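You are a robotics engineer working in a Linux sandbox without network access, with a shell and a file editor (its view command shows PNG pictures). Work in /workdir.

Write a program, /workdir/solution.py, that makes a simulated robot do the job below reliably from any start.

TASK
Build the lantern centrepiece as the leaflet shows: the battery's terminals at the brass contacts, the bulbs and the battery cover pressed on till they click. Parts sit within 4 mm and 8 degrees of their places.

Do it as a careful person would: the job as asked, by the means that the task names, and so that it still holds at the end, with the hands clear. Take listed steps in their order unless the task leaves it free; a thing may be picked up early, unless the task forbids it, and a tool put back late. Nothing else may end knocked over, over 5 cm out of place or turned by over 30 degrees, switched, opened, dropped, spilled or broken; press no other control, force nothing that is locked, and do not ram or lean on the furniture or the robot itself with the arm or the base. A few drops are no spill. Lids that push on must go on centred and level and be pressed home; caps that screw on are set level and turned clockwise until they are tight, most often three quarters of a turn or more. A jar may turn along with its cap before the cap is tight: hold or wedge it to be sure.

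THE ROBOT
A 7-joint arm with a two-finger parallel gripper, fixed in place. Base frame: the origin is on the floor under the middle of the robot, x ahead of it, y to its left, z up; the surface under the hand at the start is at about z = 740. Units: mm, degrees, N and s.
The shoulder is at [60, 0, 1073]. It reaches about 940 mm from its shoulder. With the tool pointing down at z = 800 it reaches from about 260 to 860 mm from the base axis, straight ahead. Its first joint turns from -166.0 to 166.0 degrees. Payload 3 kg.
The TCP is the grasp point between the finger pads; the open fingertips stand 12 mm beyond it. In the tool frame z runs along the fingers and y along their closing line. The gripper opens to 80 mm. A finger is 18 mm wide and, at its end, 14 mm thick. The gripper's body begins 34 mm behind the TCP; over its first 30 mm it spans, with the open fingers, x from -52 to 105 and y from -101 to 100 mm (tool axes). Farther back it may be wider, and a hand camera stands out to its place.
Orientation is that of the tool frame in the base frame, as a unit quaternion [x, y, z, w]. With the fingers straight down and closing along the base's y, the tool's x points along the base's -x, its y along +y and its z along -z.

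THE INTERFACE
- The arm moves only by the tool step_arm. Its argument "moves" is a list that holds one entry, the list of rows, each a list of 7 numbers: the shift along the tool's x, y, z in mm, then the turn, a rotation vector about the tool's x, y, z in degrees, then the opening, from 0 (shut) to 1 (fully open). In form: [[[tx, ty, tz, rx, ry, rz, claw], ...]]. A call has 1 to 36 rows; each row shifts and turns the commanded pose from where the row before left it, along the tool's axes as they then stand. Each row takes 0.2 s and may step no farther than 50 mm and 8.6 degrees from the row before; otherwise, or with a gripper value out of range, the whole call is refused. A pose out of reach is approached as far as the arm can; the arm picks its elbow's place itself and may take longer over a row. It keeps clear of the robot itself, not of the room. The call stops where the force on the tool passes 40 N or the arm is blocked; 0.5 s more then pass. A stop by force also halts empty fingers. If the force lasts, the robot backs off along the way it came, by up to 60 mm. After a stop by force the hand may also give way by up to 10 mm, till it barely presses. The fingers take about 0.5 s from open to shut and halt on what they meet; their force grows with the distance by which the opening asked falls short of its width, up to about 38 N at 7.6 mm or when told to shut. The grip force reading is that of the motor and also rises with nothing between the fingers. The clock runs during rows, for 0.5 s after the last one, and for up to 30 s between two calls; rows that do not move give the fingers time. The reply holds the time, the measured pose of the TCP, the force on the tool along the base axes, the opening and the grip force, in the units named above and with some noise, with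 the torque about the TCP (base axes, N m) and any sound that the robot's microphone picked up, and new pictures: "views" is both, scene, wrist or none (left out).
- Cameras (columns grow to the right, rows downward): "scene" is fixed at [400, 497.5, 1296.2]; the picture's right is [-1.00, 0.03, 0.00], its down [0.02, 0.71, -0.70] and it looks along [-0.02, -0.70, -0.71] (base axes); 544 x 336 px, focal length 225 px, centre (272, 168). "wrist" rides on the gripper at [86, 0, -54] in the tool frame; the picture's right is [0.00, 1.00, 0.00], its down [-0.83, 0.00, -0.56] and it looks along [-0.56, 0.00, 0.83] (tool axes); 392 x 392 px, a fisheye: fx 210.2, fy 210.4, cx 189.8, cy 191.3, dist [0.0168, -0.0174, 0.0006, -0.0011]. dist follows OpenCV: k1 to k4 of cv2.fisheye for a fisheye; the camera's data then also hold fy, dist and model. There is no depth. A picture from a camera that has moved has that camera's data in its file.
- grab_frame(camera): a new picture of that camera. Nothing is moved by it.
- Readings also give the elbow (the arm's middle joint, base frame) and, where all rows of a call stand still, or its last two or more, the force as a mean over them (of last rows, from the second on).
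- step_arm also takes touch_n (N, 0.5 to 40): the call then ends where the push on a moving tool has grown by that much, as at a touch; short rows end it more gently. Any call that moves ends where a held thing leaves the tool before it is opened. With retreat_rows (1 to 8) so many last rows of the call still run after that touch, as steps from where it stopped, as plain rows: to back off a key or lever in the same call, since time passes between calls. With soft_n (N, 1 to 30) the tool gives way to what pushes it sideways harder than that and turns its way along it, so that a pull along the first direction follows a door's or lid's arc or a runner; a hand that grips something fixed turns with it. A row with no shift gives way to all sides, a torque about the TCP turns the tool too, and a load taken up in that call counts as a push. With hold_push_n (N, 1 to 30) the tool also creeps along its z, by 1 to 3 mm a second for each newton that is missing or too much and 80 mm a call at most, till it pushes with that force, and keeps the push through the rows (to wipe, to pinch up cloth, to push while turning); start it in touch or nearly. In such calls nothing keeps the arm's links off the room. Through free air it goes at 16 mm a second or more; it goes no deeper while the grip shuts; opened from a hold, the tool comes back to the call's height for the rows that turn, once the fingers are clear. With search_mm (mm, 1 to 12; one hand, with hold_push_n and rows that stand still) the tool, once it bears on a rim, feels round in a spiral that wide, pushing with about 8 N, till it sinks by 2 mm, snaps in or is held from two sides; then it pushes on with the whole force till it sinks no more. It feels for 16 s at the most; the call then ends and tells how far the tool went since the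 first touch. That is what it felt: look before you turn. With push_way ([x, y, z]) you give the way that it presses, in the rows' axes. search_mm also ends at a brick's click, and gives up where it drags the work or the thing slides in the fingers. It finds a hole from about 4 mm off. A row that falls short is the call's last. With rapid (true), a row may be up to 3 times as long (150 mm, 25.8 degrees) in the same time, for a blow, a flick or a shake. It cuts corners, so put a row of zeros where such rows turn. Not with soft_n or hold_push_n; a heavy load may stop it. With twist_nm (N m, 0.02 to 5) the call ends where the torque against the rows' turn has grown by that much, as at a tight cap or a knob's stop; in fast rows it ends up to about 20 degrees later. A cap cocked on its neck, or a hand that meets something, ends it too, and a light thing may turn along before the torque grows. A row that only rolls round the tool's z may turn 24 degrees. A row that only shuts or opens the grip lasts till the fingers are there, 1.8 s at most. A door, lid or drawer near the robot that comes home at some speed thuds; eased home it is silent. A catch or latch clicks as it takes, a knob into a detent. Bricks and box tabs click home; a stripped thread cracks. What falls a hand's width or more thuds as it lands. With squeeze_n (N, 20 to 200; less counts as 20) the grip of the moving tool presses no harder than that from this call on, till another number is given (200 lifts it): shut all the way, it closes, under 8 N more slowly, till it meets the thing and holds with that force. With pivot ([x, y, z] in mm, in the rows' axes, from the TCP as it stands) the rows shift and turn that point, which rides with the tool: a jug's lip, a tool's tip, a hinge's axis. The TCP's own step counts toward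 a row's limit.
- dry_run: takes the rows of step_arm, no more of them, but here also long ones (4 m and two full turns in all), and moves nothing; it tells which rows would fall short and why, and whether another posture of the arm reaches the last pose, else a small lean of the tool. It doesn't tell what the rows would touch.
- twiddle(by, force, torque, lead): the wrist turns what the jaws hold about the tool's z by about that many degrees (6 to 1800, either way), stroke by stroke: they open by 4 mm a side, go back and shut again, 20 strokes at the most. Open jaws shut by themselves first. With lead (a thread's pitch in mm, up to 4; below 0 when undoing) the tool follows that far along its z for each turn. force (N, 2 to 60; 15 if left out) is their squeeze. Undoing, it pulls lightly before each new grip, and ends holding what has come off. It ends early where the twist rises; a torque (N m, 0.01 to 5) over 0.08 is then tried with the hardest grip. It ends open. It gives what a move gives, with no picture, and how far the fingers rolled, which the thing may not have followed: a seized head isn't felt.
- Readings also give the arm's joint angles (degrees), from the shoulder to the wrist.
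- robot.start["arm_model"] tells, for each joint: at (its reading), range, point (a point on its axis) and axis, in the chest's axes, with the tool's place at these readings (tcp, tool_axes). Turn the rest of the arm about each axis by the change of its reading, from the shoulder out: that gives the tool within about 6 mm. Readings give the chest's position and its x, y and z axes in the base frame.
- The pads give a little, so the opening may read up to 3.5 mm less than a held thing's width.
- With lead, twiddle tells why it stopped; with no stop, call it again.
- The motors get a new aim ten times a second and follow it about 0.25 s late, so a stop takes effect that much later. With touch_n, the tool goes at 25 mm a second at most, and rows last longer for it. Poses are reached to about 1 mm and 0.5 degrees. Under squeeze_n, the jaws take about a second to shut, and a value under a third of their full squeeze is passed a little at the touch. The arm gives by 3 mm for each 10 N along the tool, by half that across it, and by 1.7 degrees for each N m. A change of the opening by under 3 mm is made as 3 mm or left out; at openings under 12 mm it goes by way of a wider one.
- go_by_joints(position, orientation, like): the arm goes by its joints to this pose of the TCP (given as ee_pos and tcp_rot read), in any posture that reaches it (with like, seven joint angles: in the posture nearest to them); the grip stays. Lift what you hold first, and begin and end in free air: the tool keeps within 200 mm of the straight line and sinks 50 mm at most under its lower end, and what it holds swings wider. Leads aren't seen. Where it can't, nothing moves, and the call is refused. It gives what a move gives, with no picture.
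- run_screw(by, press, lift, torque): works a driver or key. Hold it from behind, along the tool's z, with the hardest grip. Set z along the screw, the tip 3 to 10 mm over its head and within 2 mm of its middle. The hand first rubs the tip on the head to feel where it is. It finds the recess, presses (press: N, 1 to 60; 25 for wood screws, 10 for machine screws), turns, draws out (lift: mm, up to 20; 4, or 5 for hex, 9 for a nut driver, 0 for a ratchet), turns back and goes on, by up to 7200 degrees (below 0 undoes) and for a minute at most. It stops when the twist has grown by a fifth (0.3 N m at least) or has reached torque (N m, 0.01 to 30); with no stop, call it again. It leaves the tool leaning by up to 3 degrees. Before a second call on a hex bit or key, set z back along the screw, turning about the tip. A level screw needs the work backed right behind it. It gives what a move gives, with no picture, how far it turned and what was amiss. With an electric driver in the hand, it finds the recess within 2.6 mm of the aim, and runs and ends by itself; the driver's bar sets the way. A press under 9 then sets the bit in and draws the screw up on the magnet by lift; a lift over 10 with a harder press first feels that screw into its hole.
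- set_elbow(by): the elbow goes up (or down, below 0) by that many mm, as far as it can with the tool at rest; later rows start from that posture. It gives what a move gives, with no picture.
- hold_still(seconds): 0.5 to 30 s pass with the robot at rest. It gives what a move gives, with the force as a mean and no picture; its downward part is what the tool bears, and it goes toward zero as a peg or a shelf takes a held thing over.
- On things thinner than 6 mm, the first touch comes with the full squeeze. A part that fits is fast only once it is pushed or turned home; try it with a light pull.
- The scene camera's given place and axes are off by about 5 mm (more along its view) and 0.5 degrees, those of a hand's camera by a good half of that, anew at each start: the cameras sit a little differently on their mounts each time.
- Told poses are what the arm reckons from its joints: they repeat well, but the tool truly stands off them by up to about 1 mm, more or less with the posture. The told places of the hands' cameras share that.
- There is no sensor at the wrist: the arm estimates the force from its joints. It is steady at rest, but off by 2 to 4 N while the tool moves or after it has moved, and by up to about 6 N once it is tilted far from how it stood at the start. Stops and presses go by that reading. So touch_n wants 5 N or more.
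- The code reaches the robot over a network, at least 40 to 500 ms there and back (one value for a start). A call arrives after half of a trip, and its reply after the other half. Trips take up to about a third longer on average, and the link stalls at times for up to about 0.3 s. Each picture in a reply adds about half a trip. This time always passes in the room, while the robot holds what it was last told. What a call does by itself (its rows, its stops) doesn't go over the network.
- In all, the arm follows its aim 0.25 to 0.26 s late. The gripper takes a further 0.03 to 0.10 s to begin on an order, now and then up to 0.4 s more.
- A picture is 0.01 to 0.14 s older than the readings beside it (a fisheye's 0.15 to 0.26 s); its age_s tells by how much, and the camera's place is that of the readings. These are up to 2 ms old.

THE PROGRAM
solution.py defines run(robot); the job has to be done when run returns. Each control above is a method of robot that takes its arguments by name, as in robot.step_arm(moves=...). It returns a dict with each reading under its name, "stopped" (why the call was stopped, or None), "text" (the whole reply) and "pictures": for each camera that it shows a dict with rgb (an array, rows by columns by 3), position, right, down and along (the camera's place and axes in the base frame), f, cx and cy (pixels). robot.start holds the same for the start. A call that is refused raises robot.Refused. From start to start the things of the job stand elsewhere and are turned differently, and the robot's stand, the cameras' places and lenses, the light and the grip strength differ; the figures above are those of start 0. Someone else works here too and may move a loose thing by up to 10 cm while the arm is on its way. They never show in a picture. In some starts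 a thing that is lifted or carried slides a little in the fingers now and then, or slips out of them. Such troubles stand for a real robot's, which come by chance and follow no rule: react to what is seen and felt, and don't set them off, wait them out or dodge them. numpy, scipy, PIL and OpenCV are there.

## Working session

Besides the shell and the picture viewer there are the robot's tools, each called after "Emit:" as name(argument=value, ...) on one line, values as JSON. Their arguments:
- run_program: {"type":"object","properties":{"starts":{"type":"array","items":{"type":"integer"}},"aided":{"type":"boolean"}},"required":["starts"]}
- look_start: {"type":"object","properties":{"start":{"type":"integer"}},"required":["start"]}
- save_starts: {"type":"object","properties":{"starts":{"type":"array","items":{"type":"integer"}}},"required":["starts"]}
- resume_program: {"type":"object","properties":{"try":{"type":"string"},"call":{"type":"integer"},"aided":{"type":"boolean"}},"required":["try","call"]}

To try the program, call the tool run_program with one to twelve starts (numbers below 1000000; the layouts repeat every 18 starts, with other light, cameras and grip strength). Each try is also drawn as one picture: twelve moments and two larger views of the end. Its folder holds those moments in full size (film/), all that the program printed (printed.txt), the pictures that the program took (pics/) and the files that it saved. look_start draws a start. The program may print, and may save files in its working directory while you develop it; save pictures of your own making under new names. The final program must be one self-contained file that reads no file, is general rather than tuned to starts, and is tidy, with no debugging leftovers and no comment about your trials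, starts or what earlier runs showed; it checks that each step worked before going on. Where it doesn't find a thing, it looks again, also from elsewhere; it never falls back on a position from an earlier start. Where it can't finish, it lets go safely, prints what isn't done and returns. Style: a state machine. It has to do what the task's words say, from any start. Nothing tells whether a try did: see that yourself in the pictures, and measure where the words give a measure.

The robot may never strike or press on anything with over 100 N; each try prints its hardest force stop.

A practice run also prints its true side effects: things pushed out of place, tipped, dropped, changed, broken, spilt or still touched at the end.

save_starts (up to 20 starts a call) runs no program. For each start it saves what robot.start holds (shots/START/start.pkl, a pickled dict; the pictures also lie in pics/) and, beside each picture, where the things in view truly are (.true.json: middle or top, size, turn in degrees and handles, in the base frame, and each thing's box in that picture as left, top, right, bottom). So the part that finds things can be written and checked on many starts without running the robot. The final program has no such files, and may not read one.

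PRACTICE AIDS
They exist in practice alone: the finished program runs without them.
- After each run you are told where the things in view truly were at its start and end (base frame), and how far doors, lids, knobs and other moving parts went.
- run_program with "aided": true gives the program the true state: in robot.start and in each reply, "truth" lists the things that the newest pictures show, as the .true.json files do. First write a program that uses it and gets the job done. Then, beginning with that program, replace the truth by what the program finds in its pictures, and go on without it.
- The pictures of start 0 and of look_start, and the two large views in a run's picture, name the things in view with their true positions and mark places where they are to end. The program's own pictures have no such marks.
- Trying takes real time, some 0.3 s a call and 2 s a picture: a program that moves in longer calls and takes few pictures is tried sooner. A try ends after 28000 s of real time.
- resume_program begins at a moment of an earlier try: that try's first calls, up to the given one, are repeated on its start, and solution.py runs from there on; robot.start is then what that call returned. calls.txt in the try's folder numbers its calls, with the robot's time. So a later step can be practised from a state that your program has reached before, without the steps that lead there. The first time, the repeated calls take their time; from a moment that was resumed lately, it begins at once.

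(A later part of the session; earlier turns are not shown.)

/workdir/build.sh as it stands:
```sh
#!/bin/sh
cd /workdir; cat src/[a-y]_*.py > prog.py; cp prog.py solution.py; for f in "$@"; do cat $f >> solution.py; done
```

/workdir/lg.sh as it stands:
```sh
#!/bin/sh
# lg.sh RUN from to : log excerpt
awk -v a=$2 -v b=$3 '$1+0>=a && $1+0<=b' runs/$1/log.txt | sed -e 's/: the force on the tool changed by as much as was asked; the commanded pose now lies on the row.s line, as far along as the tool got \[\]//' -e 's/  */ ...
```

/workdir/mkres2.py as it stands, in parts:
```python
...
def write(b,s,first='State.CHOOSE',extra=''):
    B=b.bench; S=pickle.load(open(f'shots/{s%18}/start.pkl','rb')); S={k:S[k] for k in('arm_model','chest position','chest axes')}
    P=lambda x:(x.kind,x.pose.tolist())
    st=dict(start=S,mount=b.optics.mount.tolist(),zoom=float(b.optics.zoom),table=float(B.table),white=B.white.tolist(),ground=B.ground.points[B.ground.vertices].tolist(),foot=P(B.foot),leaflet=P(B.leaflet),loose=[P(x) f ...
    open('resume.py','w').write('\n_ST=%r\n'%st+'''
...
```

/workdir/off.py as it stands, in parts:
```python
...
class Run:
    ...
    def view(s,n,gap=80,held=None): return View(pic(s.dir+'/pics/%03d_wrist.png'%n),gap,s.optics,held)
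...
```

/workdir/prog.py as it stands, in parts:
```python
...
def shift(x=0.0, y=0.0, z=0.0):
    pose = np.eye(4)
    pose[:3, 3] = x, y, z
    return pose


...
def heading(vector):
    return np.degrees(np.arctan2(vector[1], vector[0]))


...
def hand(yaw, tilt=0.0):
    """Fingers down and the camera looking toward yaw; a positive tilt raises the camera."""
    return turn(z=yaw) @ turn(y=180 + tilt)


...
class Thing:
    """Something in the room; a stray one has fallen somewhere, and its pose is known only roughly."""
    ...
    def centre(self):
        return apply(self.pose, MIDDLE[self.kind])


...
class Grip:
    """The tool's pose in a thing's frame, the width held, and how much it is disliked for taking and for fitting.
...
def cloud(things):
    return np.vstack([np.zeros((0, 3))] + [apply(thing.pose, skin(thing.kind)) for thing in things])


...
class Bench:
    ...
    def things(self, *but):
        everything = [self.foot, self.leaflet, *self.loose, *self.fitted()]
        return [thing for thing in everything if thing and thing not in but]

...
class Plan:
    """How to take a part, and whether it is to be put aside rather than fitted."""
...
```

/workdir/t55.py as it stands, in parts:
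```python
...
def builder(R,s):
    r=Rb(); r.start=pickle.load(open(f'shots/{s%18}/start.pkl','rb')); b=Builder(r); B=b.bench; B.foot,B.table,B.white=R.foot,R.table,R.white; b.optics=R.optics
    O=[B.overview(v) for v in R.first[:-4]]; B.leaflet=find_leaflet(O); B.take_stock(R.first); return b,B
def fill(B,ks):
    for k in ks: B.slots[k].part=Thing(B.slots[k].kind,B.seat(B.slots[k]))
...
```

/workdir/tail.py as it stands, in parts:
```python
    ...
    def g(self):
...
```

```bash
cd /workdir && export OMP_NUM_THREADS=1 OPENBLAS_NUM_THREADS=1 && cat > t61.py <<'EOF'
from mkres2 import *
R=Run('030_start204',(465,148,-170)).cal(); b,B=builder(R,204); B.ground=ConvexHull(cloud(B.things())[:,:2])
st=min((t for t in B.loose if t.kind=='medium stem'),key=lambda t:t.centre[1]); tool=R.view(312).tool
yaw=heading(-tool[:3,0]); g=shift(z=70)@hand(yaw,0)
B.loose=[t for t in B.loose if t.kind not in('battery','cover','short stem') and t is not st]; fill(B,range(4))
write(b,204,'State.CARRY',"g=np.array(%r); self.as_grasped=inv(g); self.held_width=26.6; B.held=Thing('medium stem',inv(g)); self.plan=Plan(Thing('medium stem',np.eye(4)),Grip(g,27,0),None,0); self.arm.opening=0; self.surveys=1"%g.tolist())
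EOF
python t61.py && ./build.sh tail.py resume.py
```

```text
cal [68, 71, 75, 79] 0.9256857869303321 [465.31 148.04 739.68] 1.0027641937518117
```

Emit:
resume_program(try="030_start204", call=282, aided=true)

```text
start 204: the program ran to its end; ended at 949 s after 451 calls; force stops 0; side effects: none; picture: runs/033_start204/film.png
truly, at the start (base frame, mm): oak centrepiece foot middle [465.0, 148.0, 754.0], turned -170.0 degrees; short stem middle [548.0, 575.0, 769.0], turned -169.0 degrees; small white lantern middle [671.0, -206.0, 763.0], turned 29.0 degrees; medium stem middle [676.0, 143.0, 781.0], turned 101.0 degrees; small yellow lantern middle [413.0, -20.0, 763.0], turned -115.0 degrees; long stem middle [584.0, 486.0, 794.0], turned 80.0 degrees; small red lantern middle [520.0, -56.0, 763.0], turned -20.0 degrees; medium stem middle [617.0, 592.0, 781.0], turned 51.0 degrees; small yellow lantern middle [678.0, -51.0, 763.0], turned -84.0 degrees; short stem middle [778.0, 328.0, 769.0], turned 172.0 degrees; small white lantern middle [605.0, -54.0, 763.0], turned 92.0 degrees; block battery middle [724.0, 82.0, 748.0], turned -3.0 degrees; lantern bulb middle [459.0, 270.0, 748.0], turned -126.0 degrees; lantern bulb middle [579.0, 312.0, 748.0], turned 95.0 degrees; lantern bulb middle [492.0, 356.0, 748.0], turned 116.0 degrees; lantern bulb middle [521.0, 294.0, 748.0], turned -179.0 degrees
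truly, at the end (base frame, mm): oak centrepiece foot middle [465.0, 148.0, 754.0], turned -170.0 degrees; small white lantern middle [609.0, 142.0, 821.0], turned 55.0 degrees; medium stem middle [540.0, 130.0, 789.0], turned 100.0 degrees; small yellow lantern middle [403.0, 105.0, 846.0], turned -92.0 degrees; long stem middle [471.0, 118.0, 802.0], turned 49.0 degrees; small red lantern middle [471.0, 117.0, 871.0], turned -9.0 degrees; medium stem middle [402.0, 106.0, 789.0], turned 165.0 degrees; small yellow lantern middle [539.0, 130.0, 846.0], turned -71.0 degrees; small white lantern middle [334.0, 94.0, 821.0], turned -93.0 degrees; lantern bulb middle [333.0, 93.0, 813.0], turned 80.0 degrees; battery cover middle [461.0, 170.0, 776.0], turned 10.0 degrees
392 the medium stem has slid in the fingers
948 The centrepiece is built.
```

```bash
cd /workdir && ./lg.sh 033_start204 0 430 | head -40; cat t41.py | head -40
```

```text
 389.1 CARRY call 1 medium stem
 392.8 hold medium stem [0] [0 -0.13 0.22 0.05 -0.06 0] sup 0.20 gap 26.5
 392.8 sag medium stem 0 [-2.2 -3.7 5.1 3.0 -1.6 0.1] sup 0.87
 392.8 >> the medium stem has slid in the fingers
 392.8 CARRY call 4 medium stem
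 395.5 hold medium stem [1] [0.03 0.02 0.04 0.03 0.01 0] sup 0.92 gap 26.5
 395.5 loc follow_foot foot [1] [0.04 -0.12 0.03 0 0 -0.02] sup [0.82]
 395.5 INSERT call 6 medium stem
 398.4 hold medium stem [2] [0.09 0.05 0.04 0.01 0.07 0] sup 0.90 gap 26.5
 398.4 loc follow_foot foot [2] [-0.05 0.14 0 0 0 0.05] sup [0.81]
 409.8 CHECK call 15 medium stem
 412.2 loc follow_foot foot [3] [-0.01 -0.30 0.08 0 0 -0.03] sup [0.79]
 412.2 loc standing_proud medium stem [3] [-0.05 -0.31 0.17 0 0 0] sup [0.81]
 412.2 loc standing_proud medium stem [3] [-0.69 -0.87 -2.60 0 0 0] sup [0.80]
 412.2 loc standing_proud medium stem [3] [0.43 0.04 0.83 0 0 0] sup [0.40]
 412.2 >> medium stem fitted
 412.2 CHOOSE call 17 medium stem
 412.2 plan medium stem [618 593 781] cost 6 tilt -22 
 412.2 APPROACH call 17 medium stem
 419.2 loc found_again medium stem [4] [-1.19 -0.67 -0.10 0 0 0.09] sup [0.85]
 422.7 loc approach medium stem [4, 5] [-0.04 -0.09 -0.13 0 0 0.01] sup [0.84 0.84]
 422.7 GRASP call 23 medium stem
"""checks aided runs against the logged truth"""
from dev import *
for run in sorted(sum([glob.glob('runs/%s*'%p) for p in sys.argv[1:]],[])):
    D=pickle.load(open(run+'/log.pkl','rb')); V=[v for v in D['views'] if v['truth']]
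    if not V: print(run,'no truth'); continue
    foot=[t for v in V for t in v['truth'] if 'foot' in t['name']][-1]; F=shift(*foot['centre'][:2],740)@turn(z=foot['yaw'])
    last={}
    for v in V:
        for t in v['truth']:
            p=apply(inv(F),t['centre']); n=t['name']
            for k,h in enumerate(HOLES):
                if norm(p[:2]-h)<12 and p[2]>30 and ('stem' in n or 'lantern' in n):
                    kind='bulb' if 'bulb' in n else 'stem' if 'stem' in n else 'lantern'
                    last[kind,k]=(n,p,t)
            if 'battery' in n: last['cover' if 'cover' in n else 'battery']=(n,p,t)
    bad=[]; worst=[0,0]
    for k,h in enumerate(HOLES):
        s=[0,1,2,1,0][k]
        for kind,z,name in(('stem',[37,49,62][s],['short','medium','long'][s]),('bulb',73+25*s,'bulb'),('lantern',81+25*s,['white','yellow','red'][s])):
            if (kind,k) not in last: bad.append((kind,k,'unseen')); continue
            n,p,t=last[kind,k]; e=norm(p-(*h,z)); worst=[max(worst[0],e),max(worst[1],t['tilt'])]
            if name not in n or e>3.2 or t['tilt']>5: bad.append((n,k,p.round(1).tolist(),t['tilt']))
    o=[]
    for kind in('battery','cover'):
        n,p,t=last.get(kind,(0,np.zeros(3),dict(yaw=0,tilt=-1))); o.append('%s %s yaw %d tilt %d'%(kind[:3],p.round().astype(int),(t['yaw']-foot['yaw']+180)%360-180,t['tilt']))
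    print(run[5:],*o,'worst %.1f mm %d deg'%tuple(worst),bad or 'OK')
```

```bash
cd /workdir && ./build.sh tail.py && python lint.py && rm -rf src_v6 && cp -r src src_v6
```

```text
2133 lines
```

Emit:
run_program(starts=[212,213,214,215,216,217,218,219,220,221,222,223], aided=true)

```text
start 212: the program ran to its end; ended at 965 s after 713 calls; force stops 0; side effects: none; picture: runs/034_start212/film.png
truly, at the start (base frame, mm): oak centrepiece foot middle [401.0, -226.0, 754.0], turned 14.0 degrees; short stem middle [770.0, -131.0, 769.0], turned -132.0 degrees; small white lantern middle [436.0, -614.0, 763.0], turned -136.0 degrees; medium stem middle [727.0, -312.0, 781.0], turned 63.0 degrees; small yellow lantern middle [241.0, -439.0, 763.0], turned -102.0 degrees; long stem middle [503.0, 17.0, 794.0], turned 106.0 degrees; small red lantern middle [371.0, -539.0, 763.0], turned -143.0 degrees; medium stem middle [731.0, -165.0, 781.0], turned 128.0 degrees; small yellow lantern middle [328.0, -639.0, 763.0], turned 31.0 degrees; short stem middle [833.0, -338.0, 769.0], turned 121.0 degrees; small white lantern middle [125.0, -488.0, 763.0], turned -29.0 degrees; block battery middle [457.0, -525.0, 748.0], turned 175.0 degrees; lantern bulb middle [654.0, -137.0, 748.0], turned -108.0 degrees; lantern bulb middle [620.0, -75.0, 748.0], turned -165.0 degrees; lantern bulb middle [856.0, -56.0, 748.0], turned 11.0 degrees; lantern bulb middle [678.0, -85.0, 748.0], turned 120.0 degrees
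truly, at the end (base frame, mm): oak centrepiece foot middle [401.0, -226.0, 754.0], turned 14.0 degrees; small white lantern middle [529.0, -163.0, 821.0], turned -108.0 degrees; medium stem middle [325.0, -213.0, 789.0], turned -148.0 degrees; small yellow lantern middle [325.0, -214.0, 846.0], turned -89.0 degrees; long stem middle [393.0, -197.0, 802.0], turned 61.0 degrees; small red lantern middle [392.0, -198.0, 871.0], turned -110.0 degrees; medium stem middle [461.0, -179.0, 789.0], turned 116.0 degrees; small yellow lantern middle [461.0, -180.0, 846.0], turned 60.0 degrees; small white lantern middle [258.0, -231.0, 821.0], turned -163.0 degrees; battery cover middle [406.0, -248.0, 776.0], turned -166.0 degrees
152 pressing the battery home
194 the cover has slid in the fingers
691 bulb put aside
964 The centrepiece is built.

start 213: the program ran to its end; ended at 871 s after 733 calls; force stops 0; side effects: none; picture: runs/034_start213/film.png
truly, at the start (base frame, mm): oak centrepiece foot middle [495.0, 81.0, 754.0], turned -172.0 degrees; short stem middle [692.0, 421.0, 769.0], turned -7.0 degrees; small white lantern middle [780.0, -293.0, 763.0], turned 144.0 degrees; medium stem middle [437.0, 344.0, 781.0], turned -2.0 degrees; small yellow lantern middle [505.0, -157.0, 763.0], turned -1.0 degrees; long stem middle [852.0, 418.0, 794.0], turned 100.0 degrees; small red lantern middle [720.0, -3.0, 763.0], turned -174.0 degrees; medium stem middle [841.0, 234.0, 781.0], turned -179.0 degrees; small yellow lantern middle [828.0, -159.0, 763.0], turned 27.0 degrees; short stem middle [506.0, 236.0, 769.0], turned -164.0 degrees; small white lantern middle [627.0, -154.0, 763.0], turned 71.0 degrees; block battery middle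 [825.0, 33.0, 748.0], turned -13.0 degrees; lantern bulb middle [558.0, 305.0, 748.0], turned -152.0 degrees; lantern bulb middle [460.0, 294.0, 748.0], turned -134.0 degrees; lantern bulb middle [614.0, 573.0, 748.0], turned 20.0 degrees; lantern bulb middle [597.0, 401.0, 748.0], turned 174.0 degrees
truly, at the end (base frame, mm): oak centrepiece foot middle [495.0, 81.0, 754.0], turned -172.0 degrees; short stem middle [638.0, 70.0, 777.0], turned -29.0 degrees; small white lantern middle [360.0, 32.0, 821.0], turned -34.0 degrees; medium stem middle [568.0, 60.0, 789.0], turned -36.0 degrees; small yellow lantern middle [569.0, 60.0, 846.0], turned 22.0 degrees; long stem middle [499.0, 51.0, 802.0], turned -161.0 degrees; small red lantern middle [500.0, 51.0, 871.0], turned -137.0 degrees; medium stem middle [430.0, 42.0, 789.0], turned -52.0 degrees; small yellow lantern middle [431.0, 41.0, 846.0], turned 155.0 degrees; short stem middle [360.0, 32.0, 777.0], turned 156.0 degrees; small white lantern middle [638.0, 68.0, 821.0], turned 95.0 degrees; battery cover middle [492.0, 103.0, 776.0], turned 7.0 degrees
110 the battery is not where it was seen
623 bulb put aside
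871 The centrepiece is built.

start 214: the program ran to its end; ended at 1156 s after 904 calls; force stops 0; side effects: none; picture: runs/034_start214/film.png
truly, at the start (base frame, mm): oak centrepiece foot middle [502.0, 199.0, 754.0], turned -74.0 degrees; short stem middle [708.0, 345.0, 769.0], turned -167.0 degrees; small white lantern middle [787.0, -204.0, 763.0], turned -79.0 degrees; medium stem middle [478.0, 509.0, 781.0], turned 43.0 degrees; small yellow lantern middle [403.0, -48.0, 763.0], turned 90.0 degrees; long stem middle [646.0, 414.0, 794.0], turned -66.0 degrees; small red lantern middle [661.0, -6.0, 763.0], turned -69.0 degrees; medium stem middle [821.0, 415.0, 781.0], turned -150.0 degrees; small yellow lantern middle [813.0, -55.0, 763.0], turned -41.0 degrees; short stem middle [682.0, 616.0, 769.0], turned 162.0 degrees; small white lantern middle [533.0, -117.0, 763.0], turned -5.0 degrees; block battery middle [736.0, 80.0, 748.0], turned -98.0 degrees; lantern bulb middle [643.0, 336.0, 748.0], turned 38.0 degrees; lantern bulb middle [512.0, 436.0, 748.0], turned 21.0 degrees; lantern bulb middle [607.0, 569.0, 748.0], turned 75.0 degrees; lantern bulb middle [769.0, 354.0, 748.0], turned -166.0 degrees
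truly, at the end (base frame, mm): oak centrepiece foot middle [502.0, 199.0, 754.0], turned -74.0 degrees; short stem middle [492.0, 342.0, 777.0], turned -101.0 degrees; small white lantern middle [493.0, 342.0, 821.0], turned 11.0 degrees; medium stem middle [512.0, 274.0, 789.0], turned 18.0 degrees; small yellow lantern middle [552.0, 139.0, 846.0], turned 151.0 degrees; long stem middle [531.0, 207.0, 802.0], turned -69.0 degrees; small red lantern middle [532.0, 207.0, 871.0], turned 2.0 degrees; medium stem middle [550.0, 140.0, 789.0], turned 22.0 degrees; small yellow lantern middle [513.0, 273.0, 846.0], turned 4.0 degrees; short stem middle [570.0, 73.0, 777.0], turned -60.0 degrees; small white lantern middle [571.0, 72.0, 821.0], turned 31.0 degrees; battery cover middle [480.0, 192.0, 776.0], turned 106.0 degrees
477 bulb put aside
623 bulb put aside
651 the bulb has slid in the fingers
721 bulb put aside
913 the white lantern does not go in
931 white lantern put aside
942 grasp: the fingers did not close on the white lantern
1155 The centrepiece is built.

start 215: the program ran to its end; ended at 1106 s after 808 calls; force stops 0; side effects: none; picture: runs/034_start215/film.png
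truly, at the start (base frame, mm): oak centrepiece foot middle [589.0, 122.0, 754.0], turned -87.0 degrees; short stem middle [797.0, 381.0, 769.0], turned -136.0 degrees; small white lantern middle [654.0, -199.0, 763.0], turned 108.0 degrees; medium stem middle [445.0, 451.0, 781.0], turned -100.0 degrees; small yellow lantern middle [355.0, -9.0, 763.0], turned 39.0 degrees; long stem middle [537.0, 483.0, 794.0], turned 105.0 degrees; small red lantern middle [720.0, -18.0, 763.0], turned 41.0 degrees; medium stem middle [853.0, 431.0, 781.0], turned 154.0 degrees; small yellow lantern middle [744.0, -129.0, 763.0], turned 76.0 degrees; short stem middle [654.0, 374.0, 769.0], turned 42.0 degrees; small white lantern middle [529.0, -271.0, 763.0], turned -135.0 degrees; block battery middle [746.0, 165.0, 748.0], turned -50.0 degrees; lantern bulb middle [483.0, 373.0, 748.0], turned 70.0 degrees; lantern bulb middle [560.0, 333.0, 748.0], turned 102.0 degrees; lantern bulb middle [572.0, 416.0, 748.0], turned 40.0 degrees; lantern bulb middle [625.0, 481.0, 748.0], turned -5.0 degrees
truly, at the end (base frame, mm): oak centrepiece foot middle [589.0, 122.0, 754.0], turned -87.0 degrees; short stem middle [627.0, -16.0, 777.0], turned -167.0 degrees; small white lantern middle [627.0, -16.0, 821.0], turned 155.0 degrees; medium stem middle [616.0, 193.0, 789.0], turned -122.0 degrees; small yellow lantern middle [624.0, 54.0, 846.0], turned 7.0 degrees; long stem middle [620.0, 124.0, 802.0], turned 75.0 degrees; small red lantern middle [620.0, 122.0, 871.0], turned -72.0 degrees; medium stem middle [623.0, 54.0, 789.0], turned -55.0 degrees; small yellow lantern middle [617.0, 193.0, 846.0], turned 125.0 degrees; short stem middle [612.0, 263.0, 777.0], turned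 78.0 degrees; small white lantern middle [613.0, 263.0, 821.0], turned -72.0 degrees; battery cover middle [567.0, 121.0, 776.0], turned 93.0 degrees; stem holder middle [720.0, 460.0, 750.0], turned -90.0 degrees
121 the battery is not where it was seen
173 battery put aside
606 pressing the bulb home
727 bulb put aside
823 bulb put aside
1105 The centrepiece is built.

start 216: the program ran to its end; ended at 912 s after 752 calls; force stops 0; side effects: none; picture: runs/034_start216/film.png
truly, at the start (base frame, mm): oak centrepiece foot middle [552.0, -107.0, 754.0], turned 22.0 degrees; short stem middle [470.0, 43.0, 769.0], turned 165.0 degrees; small white lantern middle [669.0, -479.0, 763.0], turned 95.0 degrees; medium stem middle [548.0, 126.0, 781.0], turned 84.0 degrees; small yellow lantern middle [528.0, -299.0, 763.0], turned 146.0 degrees; long stem middle [806.0, 295.0, 794.0], turned -37.0 degrees; small red lantern middle [615.0, -321.0, 763.0], turned 90.0 degrees; medium stem middle [540.0, 247.0, 781.0], turned -90.0 degrees; small yellow lantern middle [786.0, -303.0, 763.0], turned 155.0 degrees; short stem middle [474.0, 159.0, 769.0], turned -131.0 degrees; small white lantern middle [491.0, -442.0, 763.0], turned -42.0 degrees; block battery middle [775.0, -148.0, 748.0], turned -107.0 degrees; lantern bulb middle [631.0, 60.0, 748.0], turned 38.0 degrees; lantern bulb middle [598.0, 290.0, 748.0], turned 164.0 degrees; lantern bulb middle [450.0, 366.0, 748.0], turned 177.0 degrees; lantern bulb middle [663.0, 268.0, 748.0], turned -72.0 degrees
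truly, at the end (base frame, mm): oak centrepiece foot middle [552.0, -107.0, 754.0], turned 22.0 degrees; short stem middle [411.0, -131.0, 777.0], turned 138.0 degrees; small white lantern middle [672.0, -27.0, 821.0], turned 142.0 degrees; medium stem middle [606.0, -53.0, 789.0], turned 58.0 degrees; small yellow lantern middle [477.0, -105.0, 846.0], turned 166.0 degrees; long stem middle [541.0, -79.0, 802.0], turned -90.0 degrees; small red lantern middle [542.0, -78.0, 871.0], turned 111.0 degrees; medium stem middle [476.0, -105.0, 789.0], turned -129.0 degrees; small yellow lantern middle [607.0, -52.0, 846.0], turned 174.0 degrees; short stem middle [672.0, -27.0, 777.0], turned -106.0 degrees; small white lantern middle [412.0, -131.0, 821.0], turned -19.0 degrees; battery cover middle [561.0, -128.0, 776.0], turned -158.0 degrees; stem holder middle [720.0, 260.0, 750.0], turned -90.0 degrees; leaflet middle [922.0, -36.0, 873.0], turned -88.0 degrees
150 the cover is not where it was seen
553 the bulb is not where it was seen
593 bulb put aside
674 bulb put aside
912 The centrepiece is built.

start 217: the program ran to its end; ended at 996 s after 737 calls; force stops 0; side effects: none; picture: runs/034_start217/film.png
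truly, at the start (base frame, mm): oak centrepiece foot middle [597.0, 66.0, 754.0], turned -92.0 degrees; short stem middle [549.0, 276.0, 769.0], turned -105.0 degrees; small white lantern middle [738.0, -287.0, 763.0], turned 17.0 degrees; medium stem middle [706.0, -7.0, 781.0], turned -62.0 degrees; small yellow lantern middle [493.0, -202.0, 763.0], turned 14.0 degrees; long stem middle [648.0, 482.0, 794.0], turned 137.0 degrees; small red lantern middle [658.0, -167.0, 763.0], turned 67.0 degrees; medium stem middle [664.0, 423.0, 781.0], turned -165.0 degrees; small yellow lantern middle [937.0, -166.0, 763.0], turned 59.0 degrees; short stem middle [492.0, 36.0, 769.0], turned 27.0 degrees; small white lantern middle [496.0, -370.0, 763.0], turned -151.0 degrees; block battery middle [755.0, -88.0, 748.0], turned -84.0 degrees; lantern bulb middle [501.0, 212.0, 748.0], turned 142.0 degrees; lantern bulb middle [392.0, 246.0, 748.0], turned 113.0 degrees; lantern bulb middle [569.0, 329.0, 748.0], turned 28.0 degrees; lantern bulb middle [622.0, 292.0, 748.0], turned 123.0 degrees
truly, at the end (base frame, mm): oak centrepiece foot middle [597.0, 66.0, 754.0], turned -92.0 degrees; short stem middle [622.0, -75.0, 777.0], turned -157.0 degrees; small white lantern middle [623.0, -76.0, 821.0], turned 73.0 degrees; medium stem middle [630.0, 135.0, 789.0], turned -44.0 degrees; small yellow lantern middle [631.0, 135.0, 846.0], turned 73.0 degrees; long stem middle [627.0, 64.0, 802.0], turned 110.0 degrees; small red lantern middle [628.0, 64.0, 871.0], turned 155.0 degrees; medium stem middle [625.0, -5.0, 789.0], turned 123.0 degrees; small yellow lantern middle [625.0, -5.0, 846.0], turned -97.0 degrees; short stem middle [632.0, 205.0, 777.0], turned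 35.0 degrees; small white lantern middle [634.0, 205.0, 821.0], turned -77.0 degrees; battery cover middle [574.0, 67.0, 776.0], turned -92.0 degrees; stem holder middle [720.0, 360.0, 750.0], turned -90.0 degrees; leaflet middle [914.0, 103.0, 873.0], turned -89.0 degrees
379 the long stem has slid in the fingers
379 the long stem is working loose
564 the bulb is not where it was seen
796 the white lantern has slid in the fingers
905 yellow lantern put aside
996 The centrepiece is built.

start 218: the program ran to its end; ended at 918 s after 736 calls; force stops 0; side effects: none; picture: runs/034_start218/film.png
truly, at the start (base frame, mm): oak centrepiece foot middle [465.0, 116.0, 754.0], turned 176.0 degrees; short stem middle [676.0, 282.0, 769.0], turned -126.0 degrees; small white lantern middle [649.0, -253.0, 763.0], turned -128.0 degrees; medium stem middle [733.0, 296.0, 781.0], turned 180.0 degrees; small yellow lantern middle [525.0, -28.0, 763.0], turned 180.0 degrees; long stem middle [518.0, 611.0, 794.0], turned -114.0 degrees; small red lantern middle [600.0, -54.0, 763.0], turned 90.0 degrees; medium stem middle [819.0, 443.0, 781.0], turned 178.0 degrees; small yellow lantern middle [674.0, -136.0, 763.0], turned -59.0 degrees; short stem middle [516.0, 243.0, 769.0], turned -139.0 degrees; small white lantern middle [447.0, -225.0, 763.0], turned 38.0 degrees; block battery middle [727.0, 18.0, 748.0], turned 2.0 degrees; lantern bulb middle [609.0, 239.0, 748.0], turned 20.0 degrees; lantern bulb middle [432.0, 373.0, 748.0], turned 26.0 degrees; lantern bulb middle [496.0, 457.0, 748.0], turned 19.0 degrees; lantern bulb middle [572.0, 343.0, 748.0], turned -165.0 degrees
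truly, at the end (base frame, mm): oak centrepiece foot middle [465.0, 116.0, 754.0], turned 176.0 degrees; small white lantern middle [323.0, 95.0, 821.0], turned 90.0 degrees; medium stem middle [392.0, 90.0, 789.0], turned 175.0 degrees; small yellow lantern middle [392.0, 91.0, 846.0], turned 98.0 degrees; long stem middle [463.0, 85.0, 802.0], turned -147.0 degrees; small red lantern middle [463.0, 85.0, 871.0], turned 75.0 degrees; medium stem middle [533.0, 81.0, 789.0], turned -16.0 degrees; small yellow lantern middle [532.0, 81.0, 846.0], turned -49.0 degrees; small white lantern middle [603.0, 76.0, 821.0], turned 63.0 degrees; lantern bulb middle [323.0, 95.0, 813.0], turned 88.0 degrees; battery cover middle [466.0, 138.0, 776.0], turned 176.0 degrees
177 medium stem put aside
301 the medium stem is not where it was seen
393 medium stem put aside
776 the white lantern has slid in the fingers
918 The centrepiece is built.

start 219: the program ran to its end; ended at 1113 s after 761 calls; force stops 0; side effects: none; picture: runs/034_start219/film.png
truly, at the start (base frame, mm): oak centrepiece foot middle [605.0, 138.0, 754.0], turned -99.0 degrees; short stem middle [606.0, 575.0, 769.0], turned -60.0 degrees; small white lantern middle [810.0, -115.0, 763.0], turned -71.0 degrees; medium stem middle [753.0, 134.0, 781.0], turned 22.0 degrees; small yellow lantern middle [610.0, -99.0, 763.0], turned -50.0 degrees; long stem middle [712.0, 581.0, 794.0], turned -128.0 degrees; small red lantern middle [696.0, -126.0, 763.0], turned -100.0 degrees; medium stem middle [759.0, 244.0, 781.0], turned 17.0 degrees; small yellow lantern middle [791.0, -258.0, 763.0], turned 39.0 degrees; short stem middle [842.0, 191.0, 769.0], turned 159.0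 degrees; small white lantern middle [700.0, -303.0, 763.0], turned 48.0 degrees; block battery middle [853.0, 68.0, 748.0], turned 101.0 degrees; lantern bulb middle [480.0, 298.0, 748.0], turned -62.0 degrees; lantern bulb middle [593.0, 361.0, 748.0], turned 16.0 degrees; lantern bulb middle [625.0, 495.0, 748.0], turned -42.0 degrees; lantern bulb middle [684.0, 383.0, 748.0], turned -97.0 degrees
truly, at the end (base frame, mm): oak centrepiece foot middle [605.0, 138.0, 754.0], turned -99.0 degrees; short stem middle [612.0, -5.0, 777.0], turned -110.0 degrees; small white lantern middle [613.0, -5.0, 821.0], turned -47.0 degrees; medium stem middle [624.0, 64.0, 789.0], turned 23.0 degrees; small yellow lantern middle [624.0, 63.0, 846.0], turned -105.0 degrees; long stem middle [635.0, 133.0, 802.0], turned 15.0 degrees; small red lantern middle [636.0, 133.0, 871.0], turned -62.0 degrees; medium stem middle [646.0, 202.0, 789.0], turned 37.0 degrees; small yellow lantern middle [647.0, 202.0, 846.0], turned 74.0 degrees; short stem middle [657.0, 272.0, 777.0], turned -179.0 degrees; small white lantern middle [657.0, 271.0, 821.0], turned 97.0 degrees; battery cover middle [583.0, 142.0, 776.0], turned 81.0 degrees; stem holder middle [820.0, 460.0, 750.0], turned -90.0 degrees
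199 medium stem put aside
240 short stem put aside
679 bulb put aside
835 bulb put aside
1112 The centrepiece is built.

start 220: the program ran to its end; ended at 866 s after 657 calls; force stops 0; side effects: none; picture: runs/034_start220/film.png
truly, at the start (base frame, mm): oak centrepiece foot middle [442.0, 151.0, 754.0], turned -179.0 degrees; short stem middle [639.0, 320.0, 769.0], turned -59.0 degrees; small white lantern middle [558.0, -214.0, 763.0], turned -134.0 degrees; medium stem middle [617.0, 563.0, 781.0], turned 179.0 degrees; small yellow lantern middle [491.0, -49.0, 763.0], turned 36.0 degrees; long stem middle [426.0, 355.0, 794.0], turned -83.0 degrees; small red lantern middle [753.0, -98.0, 763.0], turned 107.0 degrees; medium stem middle [665.0, 386.0, 781.0], turned -136.0 degrees; small yellow lantern middle [722.0, -238.0, 763.0], turned 127.0 degrees; short stem middle [751.0, 119.0, 769.0], turned -24.0 degrees; small white lantern middle [351.0, -202.0, 763.0], turned -42.0 degrees; block battery middle [635.0, -58.0, 748.0], turned -134.0 degrees; lantern bulb middle [438.0, 259.0, 748.0], turned -74.0 degrees; lantern bulb middle [383.0, 434.0, 748.0], turned -161.0 degrees; lantern bulb middle [580.0, 242.0, 754.0], turned 56.0 degrees; lantern bulb middle [578.0, 468.0, 748.0], turned 170.0 degrees
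truly, at the end (base frame, mm): oak centrepiece foot middle [442.0, 151.0, 754.0], turned -179.0 degrees; small white lantern middle [583.0, 121.0, 821.0], turned -104.0 degrees; medium stem middle [372.0, 120.0, 789.0], turned -15.0 degrees; small yellow lantern middle [372.0, 120.0, 846.0], turned 169.0 degrees; long stem middle [443.0, 120.0, 802.0], turned -136.0 degrees; small red lantern middle [443.0, 120.0, 871.0], turned 109.0 degrees; medium stem middle [513.0, 121.0, 789.0], turned -151.0 degrees; small yellow lantern middle [512.0, 121.0, 846.0], turned 142.0 degrees; small white lantern middle [302.0, 119.0, 821.0], turned 35.0 degrees; lantern bulb middle [303.0, 119.0, 813.0], turned 90.0 degrees; lantern bulb middle [372.0, 120.0, 838.0], turned 105.0 degrees; battery cover middle [442.0, 173.0, 776.0], turned -179.0 degrees; stem holder middle [720.0, 410.0, 750.0], turned -90.0 degrees
865 The centrepiece is built.

start 221: the program ran to its end; ended at 978 s after 743 calls; force stops 0; side effects: none; picture: runs/034_start221/film.png
truly, at the start (base frame, mm): oak centrepiece foot middle [541.0, 136.0, 754.0], turned -87.0 degrees; short stem middle [462.0, 404.0, 769.0], turned -8.0 degrees; small white lantern middle [560.0, -202.0, 763.0], turned 174.0 degrees; medium stem middle [556.0, 448.0, 781.0], turned -174.0 degrees; small yellow lantern middle [565.0, -99.0, 763.0], turned -108.0 degrees; long stem middle [799.0, 506.0, 794.0], turned 129.0 degrees; small red lantern middle [669.0, 12.0, 763.0], turned -177.0 degrees; medium stem middle [620.0, 551.0, 781.0], turned 11.0 degrees; small yellow lantern middle [806.0, -95.0, 763.0], turned -75.0 degrees; short stem middle [739.0, 285.0, 769.0], turned -43.0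 degrees; small white lantern middle [652.0, -276.0, 763.0], turned -108.0 degrees; block battery middle [749.0, 16.0, 748.0], turned -17.0 degrees; lantern bulb middle [620.0, 383.0, 754.0], turned 91.0 degrees; lantern bulb middle [518.0, 517.0, 748.0], turned 12.0 degrees; lantern bulb middle [578.0, 372.0, 748.0], turned -176.0 degrees; lantern bulb middle [558.0, 567.0, 748.0], turned 32.0 degrees
truly, at the end (base frame, mm): oak centrepiece foot middle [541.0, 136.0, 754.0], turned -87.0 degrees; short stem middle [563.0, 277.0, 777.0], turned -20.0 degrees; small white lantern middle [578.0, -3.0, 821.0], turned -131.0 degrees; medium stem middle [567.0, 207.0, 789.0], turned 158.0 degrees; small yellow lantern middle [576.0, 67.0, 846.0], turned -106.0 degrees; long stem middle [571.0, 137.0, 802.0], turned -63.0 degrees; small red lantern middle [572.0, 138.0, 871.0], turned 64.0 degrees; medium stem middle [575.0, 68.0, 789.0], turned -27.0 degrees; small yellow lantern middle [568.0, 207.0, 846.0], turned -41.0 degrees; short stem middle [579.0, -2.0, 777.0], turned -55.0 degrees; small white lantern middle [564.0, 277.0, 821.0], turned -45.0 degrees; battery cover middle [519.0, 135.0, 776.0], turned 93.0 degrees; stem holder middle [720.0, 460.0, 750.0], turned -90.0 degrees
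534 bulb put aside
630 bulb put aside
714 bulb put aside
977 The centrepiece is built.

start 222: the program ran to its end; ended at 824 s after 659 calls; force stops 0; side effects: none; picture: runs/034_start222/film.png
truly, at the start (base frame, mm): oak centrepiece foot middle [465.0, 148.0, 754.0], turned -170.0 degrees; short stem middle [548.0, 575.0, 769.0], turned -169.0 degrees; small white lantern middle [671.0, -206.0, 763.0], turned 29.0 degrees; medium stem middle [676.0, 143.0, 781.0], turned 101.0 degrees; small yellow lantern middle [413.0, -20.0, 763.0], turned -115.0 degrees; long stem middle [584.0, 486.0, 794.0], turned 80.0 degrees; small red lantern middle [520.0, -56.0, 763.0], turned -20.0 degrees; medium stem middle [617.0, 592.0, 781.0], turned 51.0 degrees; small yellow lantern middle [678.0, -51.0, 763.0], turned -84.0 degrees; short stem middle [778.0, 328.0, 769.0], turned 172.0 degrees; small white lantern middle [605.0, -54.0, 763.0], turned 92.0 degrees; block battery middle [724.0, 82.0, 748.0], turned -3.0 degrees; lantern bulb middle [459.0, 270.0, 748.0], turned -126.0 degrees; lantern bulb middle [579.0, 312.0, 748.0], turned 95.0 degrees; lantern bulb middle [492.0, 356.0, 748.0], turned 116.0 degrees; lantern bulb middle [521.0, 294.0, 748.0], turned -179.0 degrees
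truly, at the end (base frame, mm): oak centrepiece foot middle [463.0, 148.0, 754.0], turned -170.0 degrees; short stem middle [606.0, 142.0, 777.0], turned 54.0 degrees; small white lantern middle [606.0, 141.0, 821.0], turned 56.0 degrees; medium stem middle [537.0, 130.0, 789.0], turned 105.0 degrees; small yellow lantern middle [399.0, 106.0, 846.0], turned -90.0 degrees; long stem middle [468.0, 117.0, 802.0], turned 53.0 degrees; small red lantern middle [469.0, 118.0, 871.0], turned -9.0 degrees; medium stem middle [399.0, 106.0, 789.0], turned 169.0 degrees; small yellow lantern middle [537.0, 130.0, 846.0], turned -71.0 degrees; short stem middle [330.0, 93.0, 777.0], turned 2.0 degrees; small white lantern middle [330.0, 93.0, 821.0], turned -17.0 degrees; lantern bulb middle [399.0, 106.0, 838.0], turned 114.0 degrees; lantern bulb middle [330.0, 93.0, 813.0], turned 101.0 degrees; battery cover middle [459.0, 170.0, 776.0], turned 10.0 degrees
824 The centrepiece is built.

start 223: the program ran to its end; ended at 1991 s after 1428 calls; force stops 0; side effects: none; picture: runs/034_start223/film.png
truly, at the start (base frame, mm): oak centrepiece foot middle [570.0, 73.0, 754.0], turned 99.0 degrees; short stem middle [665.0, 502.0, 769.0], turned -10.0 degrees; small white lantern middle [782.0, -257.0, 763.0], turned -103.0 degrees; medium stem middle [661.0, 450.0, 781.0], turned -25.0 degrees; small yellow lantern middle [541.0, -187.0, 763.0], turned -22.0 degrees; long stem middle [476.0, 307.0, 794.0], turned -30.0 degrees; small red lantern middle [666.0, -169.0, 763.0], turned -157.0 degrees; medium stem middle [650.0, 300.0, 781.0], turned -151.0 degrees; small yellow lantern middle [825.0, -133.0, 763.0], turned -133.0 degrees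; short stem middle [724.0, 59.0, 769.0], turned 104.0 degrees; small white lantern middle [616.0, -328.0, 763.0], turned 31.0 degrees; block battery middle [720.0, -2.0, 748.0], turned 3.0 degrees; lantern bulb middle [571.0, 372.0, 748.0], turned -170.0 degrees; lantern bulb middle [646.0, 348.0, 748.0], turned 2.0 degrees; lantern bulb middle [567.0, 416.0, 748.0], turned 35.0 degrees; lantern bulb middle [702.0, 357.0, 748.0], turned 93.0 degrees
truly, at the end (base frame, mm): oak centrepiece foot middle [570.0, 73.0, 754.0], turned 99.0 degrees; short stem middle [519.0, 206.0, 777.0], turned -63.0 degrees; small white lantern middle [561.0, -70.0, 821.0], turned -157.0 degrees; medium stem middle [551.0, -1.0, 789.0], turned -63.0 degrees; small yellow lantern middle [536.0, 373.0, 763.0], turned 7.0 degrees; long stem middle [540.0, 68.0, 802.0], turned -60.0 degrees; medium stem middle [529.0, 137.0, 789.0], turned -166.0 degrees; small yellow lantern middle [825.0, -133.0, 763.0], turned -133.0 degrees; short stem middle [561.0, -70.0, 777.0], turned 97.0 degrees; small white lantern middle [719.0, 163.0, 766.0], turned 30.0 degrees; lantern bulb middle [551.0, -1.0, 838.0], turned -26.0 degrees; lantern bulb middle [519.0, 206.0, 813.0], turned 84.0 degrees; lantern bulb middle [529.0, 137.0, 838.0], turned 32.0 degrees; lantern bulb middle [540.0, 68.0, 863.0], turned -20.0 degrees; battery cover middle [593.0, 76.0, 776.0], turned 99.0 degrees; stem holder middle [770.0, 410.0, 750.0], turned -90.0 degrees
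478 bulb put aside
586 bulb put aside
747 bulb put aside
839 bulb put aside
916 carry: the white lantern is no longer between the fingers
1017 yellow lantern put aside
1056 red lantern put aside
1061 the white lantern is not where it was seen
1099 insert: the short stem is not seen in its hole
1205 the white lantern does not go in
1229 white lantern put aside
1237 the white lantern is not where it was seen
1279 insert: the short stem is not seen in its hole
1385 the white lantern does not go in
1411 white lantern put aside
1418 the white lantern is not where it was seen
1546 the white lantern does not go in
1572 white lantern put aside
1575 the white lantern is not where it was seen
1602 the white lantern is not where it was seen
1669 the white lantern has slid in the fingers
1761 the white lantern does not go in
1792 white lantern put aside
1795 the white lantern is not where it was seen
1835 insert: the short stem is not seen in its hole
1939 the white lantern does not go in
1968 white lantern put aside
1975 the white lantern is not where it was seen
1991 Not done: white lantern not fitted, yellow lantern not fitted, yellow lantern not fitted, red lantern not fitted
```

```bash
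cd /workdir && export OMP_NUM_THREADS=1 OPENBLAS_NUM_THREADS=1 && python t41.py 034; ./lg.sh 034_start223 890 1240 700 | grep -v "follow_foot" | sed -E 's/ map .*(white lantern\[[^]]*\]).*(white lantern\[[^]]*\]).* missing/ map \1 \2 missing/' | cut -c1-170 | head -120
```

```text
034_start212 bat [  0 -23  16] yaw 0 tilt 0 cov [  0 -23  36] yaw -180 tilt 0 worst 2.2 mm 0 deg OK
034_start213 bat [ -1 -22  16] yaw -1 tilt 0 cov [0 0 0] yaw 172 tilt -1 worst 2.4 mm 0 deg [('bulb', 1, 'unseen')]
034_start214 bat [  1 -23  16] yaw 0 tilt 0 cov [0 0 0] yaw 74 tilt -1 worst 2.0 mm 0 deg [('bulb', 1, 'unseen')]
034_start215 bat [  1 -23  16] yaw -1 tilt 0 cov [  0 -22  36] yaw -180 tilt 0 worst 1.7 mm 0 deg OK
034_start216 bat [  0 -22  16] yaw -1 tilt 0 cov [  0 -23  36] yaw -180 tilt 0 worst 1.7 mm 0 deg OK
034_start217 bat [  0 -22  16] yaw 0 tilt 0 cov [  0 -23  36] yaw 0 tilt 0 worst 1.7 mm 0 deg OK
034_start218 bat [  0 -21  16] yaw 0 tilt 0 cov [  1 -22  36] yaw 0 tilt 0 worst 1.2 mm 0 deg OK
034_start219 bat [  0 -23  16] yaw -1 tilt 0 cov [0 0 0] yaw 99 tilt -1 worst 1.1 mm 0 deg [('bulb', 0, 'unseen')]
034_start220 bat [  0 -22  16] yaw -1 tilt 0 cov [  0 -22  36] yaw 0 tilt 0 worst 2.1 mm 0 deg OK
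034_start221 bat [  0 -22  16] yaw 0 tilt 0 cov [  0 -22  36] yaw -180 tilt 0 worst 1.2 mm 0 deg OK
034_start222 bat [  0 -21  16] yaw 0 tilt 0 cov [0 0 0] yaw 170 tilt -1 worst 1.4 mm 0 deg [('bulb', 4, 'unseen')]
034_start223 bat [ -1 -23  16] yaw 0 tilt 0 cov [0 0 0] yaw -99 tilt -1 worst 41.1 mm 103 deg [('lantern', 1, 'unseen'), ('bulb', 2, 'unseen'), ('lantern', 2, 'unseen'), ('lantern', 3, 'unseen'), ('small white lantern', 4, [142.3, 29.1, 122.0], 103)]
 891.3 loc standing_proud bulb [111] [0.23 -0.85 0.80 0 0 0] sup [0.80]
 891.3 loc standing_proud bulb [111] [0.15 -0.81 0.14 0 0 0] sup [0.39]
 891.3 loc standing_proud bulb [111] [-0.04 -0.54 0.36 0 0 0] sup [0.30]
 891.3 >> bulb fitted
 891.3 CHOOSE call 498 bulb
 891.3 plan white lantern [616 -328 764] cost 5 tilt 0 
 891.3 APPROACH call 498 white lantern
 900.4 loc found_again white lantern [112] [0.37 -0.65 0.03 0 0 0.55] sup [0.87]
 903.7 loc approach white lantern [112, 113] [-0.04 -0.02 -0.06 0 0 0.10] sup [0.86 0.71]
 903.7 GRASP call 504 white lantern
 913.8 hold white lantern [114] [-0.10 -0.02 -0.67 -0.01 0.09 0] sup 0.51 gap 51.0
 913.8 CARRY call 510 white lantern
 916.1 ! the held thing left the tool; the commanded pose is now the measured one ['heard: thud'] [604.5 -168.3 890.6] F [-0.2 -1.2 1.9] gap 33.4
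 916.1 >> carry: the white lantern is no longer between the fingers
 916.1 RECOVER call 511 white lantern
 918.9 SEARCH call 513 white lantern
 929.6 map white lantern[782 -257 764] white lantern[623 -190 767] missing {}
 929.6 CHOOSE call 519 white lantern
 929.6 plan white lantern [782 -257 764] cost 5 tilt -0 
 929.6 APPROACH call 519 white lantern
 937.3 loc found_again white lantern [118] [0.82 -0.32 0.02 0 0 -0.03] sup [0.91]
 940.7 loc approach white lantern [118, 119] [-0.14 -0.20 -0.05 0 0 0.22] sup [0.87 0.69]
 940.7 GRASP call 524 white lantern
 950.4 hold white lantern [120] [-0.22 -0.02 -0.64 0 0.05 0] sup 0.52 gap 48.3
 950.4 CARRY call 530 white lantern
 957.0 hold white lantern [121] [-0.22 0.03 0.35 0.01 0.02 0] sup 0.41 gap 48.3
 957.0 INSERT call 533 white lantern
 957.0 loc target short stem [121] [-0.53 -0.10 0 0.02 -0.15 0] sup [0.81]
 960.4 hold white lantern [122] [-0.11 -0.01 -0.65 0 0.05 0] sup 0.58 gap 48.3
 960.4 loc target short stem [121, 122] [-0.32 -0.09 0.07 0.04 -0.11 0] sup [0.80 0.78]
 969.5 ! stopped in row 22 [561.4 -69.7 821.4] F [-0.2 -1.3 3.7] gap 48.3
 972.5 CHECK call 541 white lantern
 975.4 loc standing_proud white lantern [123] [-0.18 -0.41 -0.54 0 0 0] sup [0.68]
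 975.4 loc standing_proud white lantern [123] [0.24 -0.39 0.39 0 0 0] sup [0.37]
 975.4 loc standing_proud white lantern [123] [-0.14 -0.34 -0.25 0 0 0] sup [0.27]
 975.4 >> white lantern fitted
 975.4 CHOOSE call 543 white lantern
 975.4 plan yellow lantern [541 -187 764] cost 48 tilt -0 aside
 975.4 cpu 4
 975.4 APPROACH call 543 white lantern
 983.7 loc found_again yellow lantern [124] [0.49 -0.06 0.02 0 0 -0.04] sup [0.93]
 983.7 loc found_again white lantern [124] [-0.13 -0.69 -0.01 0 0 0.68] sup [0.42]
 983.7 loc found_again white lantern [124] [-4.82 -0.52 -0.21 0 0 0.29] sup [0.38]
 983.7 loc found_again white lantern [124] [3.77 -1.35 0.24 0 0 0.86] sup [0.34]
 983.7 loc found_again white lantern [124] [0.08 -5.97 -0.08 0 0 0.88] sup [0.40]
 983.7 loc found_again white lantern [124] [-0.69 4.11 -0.01 0 0 0.90] sup [0.38]
 987.0 loc approach yellow lantern [124, 125] [-0.09 -0.11 0 0 0 0.29] sup [0.93 0.67]
 987.0 GRASP call 547 white lantern
 996.9 hold yellow lantern [126] [0.02 0.05 -0.53 0.03 0.05 0] sup 0.48 gap 50.4
 996.9 PUT_ASIDE call 553 white lantern
1006.0 hold yellow lantern [127] [-0.08 0.07 -0.51 0.03 0.05 0] sup 0.48 gap 50.3
1013.1 ! stopped in row 22 [537.2 373.8 764.2] F [0.9 -2.3 2.3] gap 50.2
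1017.5 >> yellow lantern put aside
1017.5 CHOOSE call 563 white lantern
1017.5 plan red lantern [670 -166 764] cost 36 tilt 0 aside
1017.5 cpu 4
1017.5 APPROACH call 563 white lantern
1027.3 loc found_again red lantern [128] [0.80 -0.10 0.02 0 0 -0.21] sup [0.92]
1031.3 loc approach red lantern [128, 129] [-0.07 0.12 -0.03 0 0 -0.02] sup [0.91 0.67]
1031.3 GRASP call 568 white lantern
1040.9 hold red lantern [130] [-0.01 0.05 -0.31 0 0.03 0] sup 0.50 gap 50.7
1040.9 PUT_ASIDE call 574 white lantern
1045.2 hold red lantern [131] [-0.02 -0.01 -0.34 0.01 -0.01 0] sup 0.51 gap 50.6
1045.2 loc found_again white lantern [131] [0.04 -0.44 -0.01 0 0 3.02] sup [0.43]
1045.2 loc found_again white lantern [131] [-8.08 -1.85 -0.10 0 0 11.09] sup [0.36]
1045.2 loc found_again white lantern [131] [2.33 1.18 0.05 0 0 -1.02] sup [0.34]
1045.2 loc found_again white lantern [131] [1.68 -4.12 -0.18 0 0 -0.08] sup [0.36]
1045.2 loc found_again white lantern [131] [-2.67 2.17 0.10 0 0 6.50] sup [0.37]
1052.4 ! stopped in row 22 [627.5 -327.4 764.3] F [-0.3 0.0 3.1] gap 50.6
1056.8 >> red lantern put aside
1056.8 CHOOSE call 581 white lantern
1056.8 plan white lantern [623 -190 767] cost 16 tilt 45 
1056.8 APPROACH call 581 white lantern
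1061.0 loc found_again white lantern [132] [0.73 -0.24 0.01 0 0 -0.47] sup [0.38]
1061.0 loc found_again white lantern [132] [-4.63 -0.30 0.03 0 0 -0.53] sup [0.32]
1061.0 loc found_again white lantern [132] [4.90 0.50 0 0 0 0.57] sup [0.28]
1061.0 loc found_again white lantern [132] [0.47 -4.27 -0.01 0 0 0.42] sup [0.27]
1061.0 loc found_again white lantern [132] [2.61 3.94 -0.04 0 0 -4.68] sup [0.40]
1061.0 >> the white lantern is not where it was seen
1061.0 SEARCH call 583 white lantern
1071.1 map white lantern[624 -190 767] white lantern[561 -70 822] missing {}
1071.1 CHOOSE call 589 white lantern
1071.1 plan white lantern [624 -190 767] cost 19 tilt -12 
1071.1 APPROACH call 589 white lantern
1077.5 loc found_again white lantern [136] [1.42 -1.90 -0.06 0 0 -1.38] sup [0.43]
1077.5 loc found_again white lantern [136] [-10.98 -3.37 0.05 0 0 16.36] sup [0.38]
1077.5 loc found_again white lantern [136] [5.82 -1.34 -0.13 0 0 -4.29] sup [0.28]
1077.5 loc found_again white lantern [136] [0.13 0.65 0.01 0 0 0.24] sup [0.27]
1077.5 loc found_again white lantern [136] [-0.32 1.81 0.04 0 0 1.03] sup [0.27]
1080.7 loc approach white lantern [136, 137] [0.49 -0.19 -0.14 0 0 -0.94] sup [0.44 0.37]
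1080.7 GRASP call 593 white lantern
1090.4 hold white lantern [138] [-0.29 0.05 0 0 0.01 0.01] sup 0.18 gap 51.6
1090.4 CARRY call 599 white lantern
1099.9 hold white lantern [139] [-0.25 0 -0.22 0 0.04 -0.01] sup 0.13 gap 51.6
1099.9 INSERT call 604 white lantern
1099.9 loc target short stem [139] [0.00 0 0 0 0 0] sup [0.00]
1099.9 >> insert: the short stem is not seen in its hole
1099.9 RECOVER call 604 white lantern
1101.9 SEARCH call 605 white lantern
1113.3 loc standing_proud short stem [140, 141, 142] [-0.17 -0.33 -0.21 0 0 0] sup [0.85 0 0.82]
1113.3 loc standing_proud short stem [140, 141, 142] [-0.72 -0.62 -2.34 0 0 0] sup [0.81 0 0.74]
1113.3 loc standing_proud short stem [140, 141, 142] [0.25 0.22 0.69 0 0 0] sup [0.51 0 0.52]
1113.3 map foot[571 73 754] leaflet[991 89 874] yellow lantern[825 -133 764] holder[770 411 750] yellow lantern[537 373 764] red lantern[627 -327 764] battery[593 75 756]
1113.3 CARRY call 612 white lantern
1120.6 hold white lantern [143] [-0.23 -0.02 -0.28 0 -0.01 0] sup 0.10 gap 50.7
1120.6 INSERT call 615 white lantern
1120.6 loc target short stem [143] [0.00 0 0 0 0 0] sup [0.00]
1123.9 hold white lantern [144] [-0.17 -0.04 -0.11 0 0 0] sup 0.09 gap 50.7
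1123.9 loc target short stem [143, 144] [0.00 0 0 0 0 0] sup [0.00 0]
1129.2 ! stopped in row 4 [519.9 207.6 853.2] F [-2.1 0.5 2.3] gap 50.4
1131.5 hold white lantern [145] [0.18 0.03 0.33 0 -0.04 0] sup 0.16 gap 50.4
1136.5 ! stopped in row 3 [520.6 206.2 852.9] F [-0.3 -1.0 4.4] gap 50.4
1138.7 hold white lantern [146] [0.25 0 0.50 0 -0.02 0] sup 0.15 gap 50.4
1143.8 ! stopped in row 3 [517.8 208.3 852.6] F [-1.4 -0.1 4.2] gap 50.4
1146.0 hold white lantern [147] [0.26 0.01 0.38 0 -0.02 0] sup 0.18 gap 50.4
1151.2 ! stopped in row 4 [518.9 206.5 852.4] F [-0.4 -1.9 4.7] gap 50.4
1153.5 hold white lantern [148] [0.27 0 0.43 0 -0.02 0] sup 0.15 gap 50.4
1158.6 ! stopped in row 4 [520.2 208.3 852.7] F [-1.1 -1.0 4.6] gap 50.4
1160.9 hold white lantern [149] [0.26 0 0.35 0 0.01 0] sup 0.14 gap 50.4
1166.0 ! stopped in row 4 [521.0 204.9 852.5] F [-2.6 -0.3 4.1] gap 50.4
```

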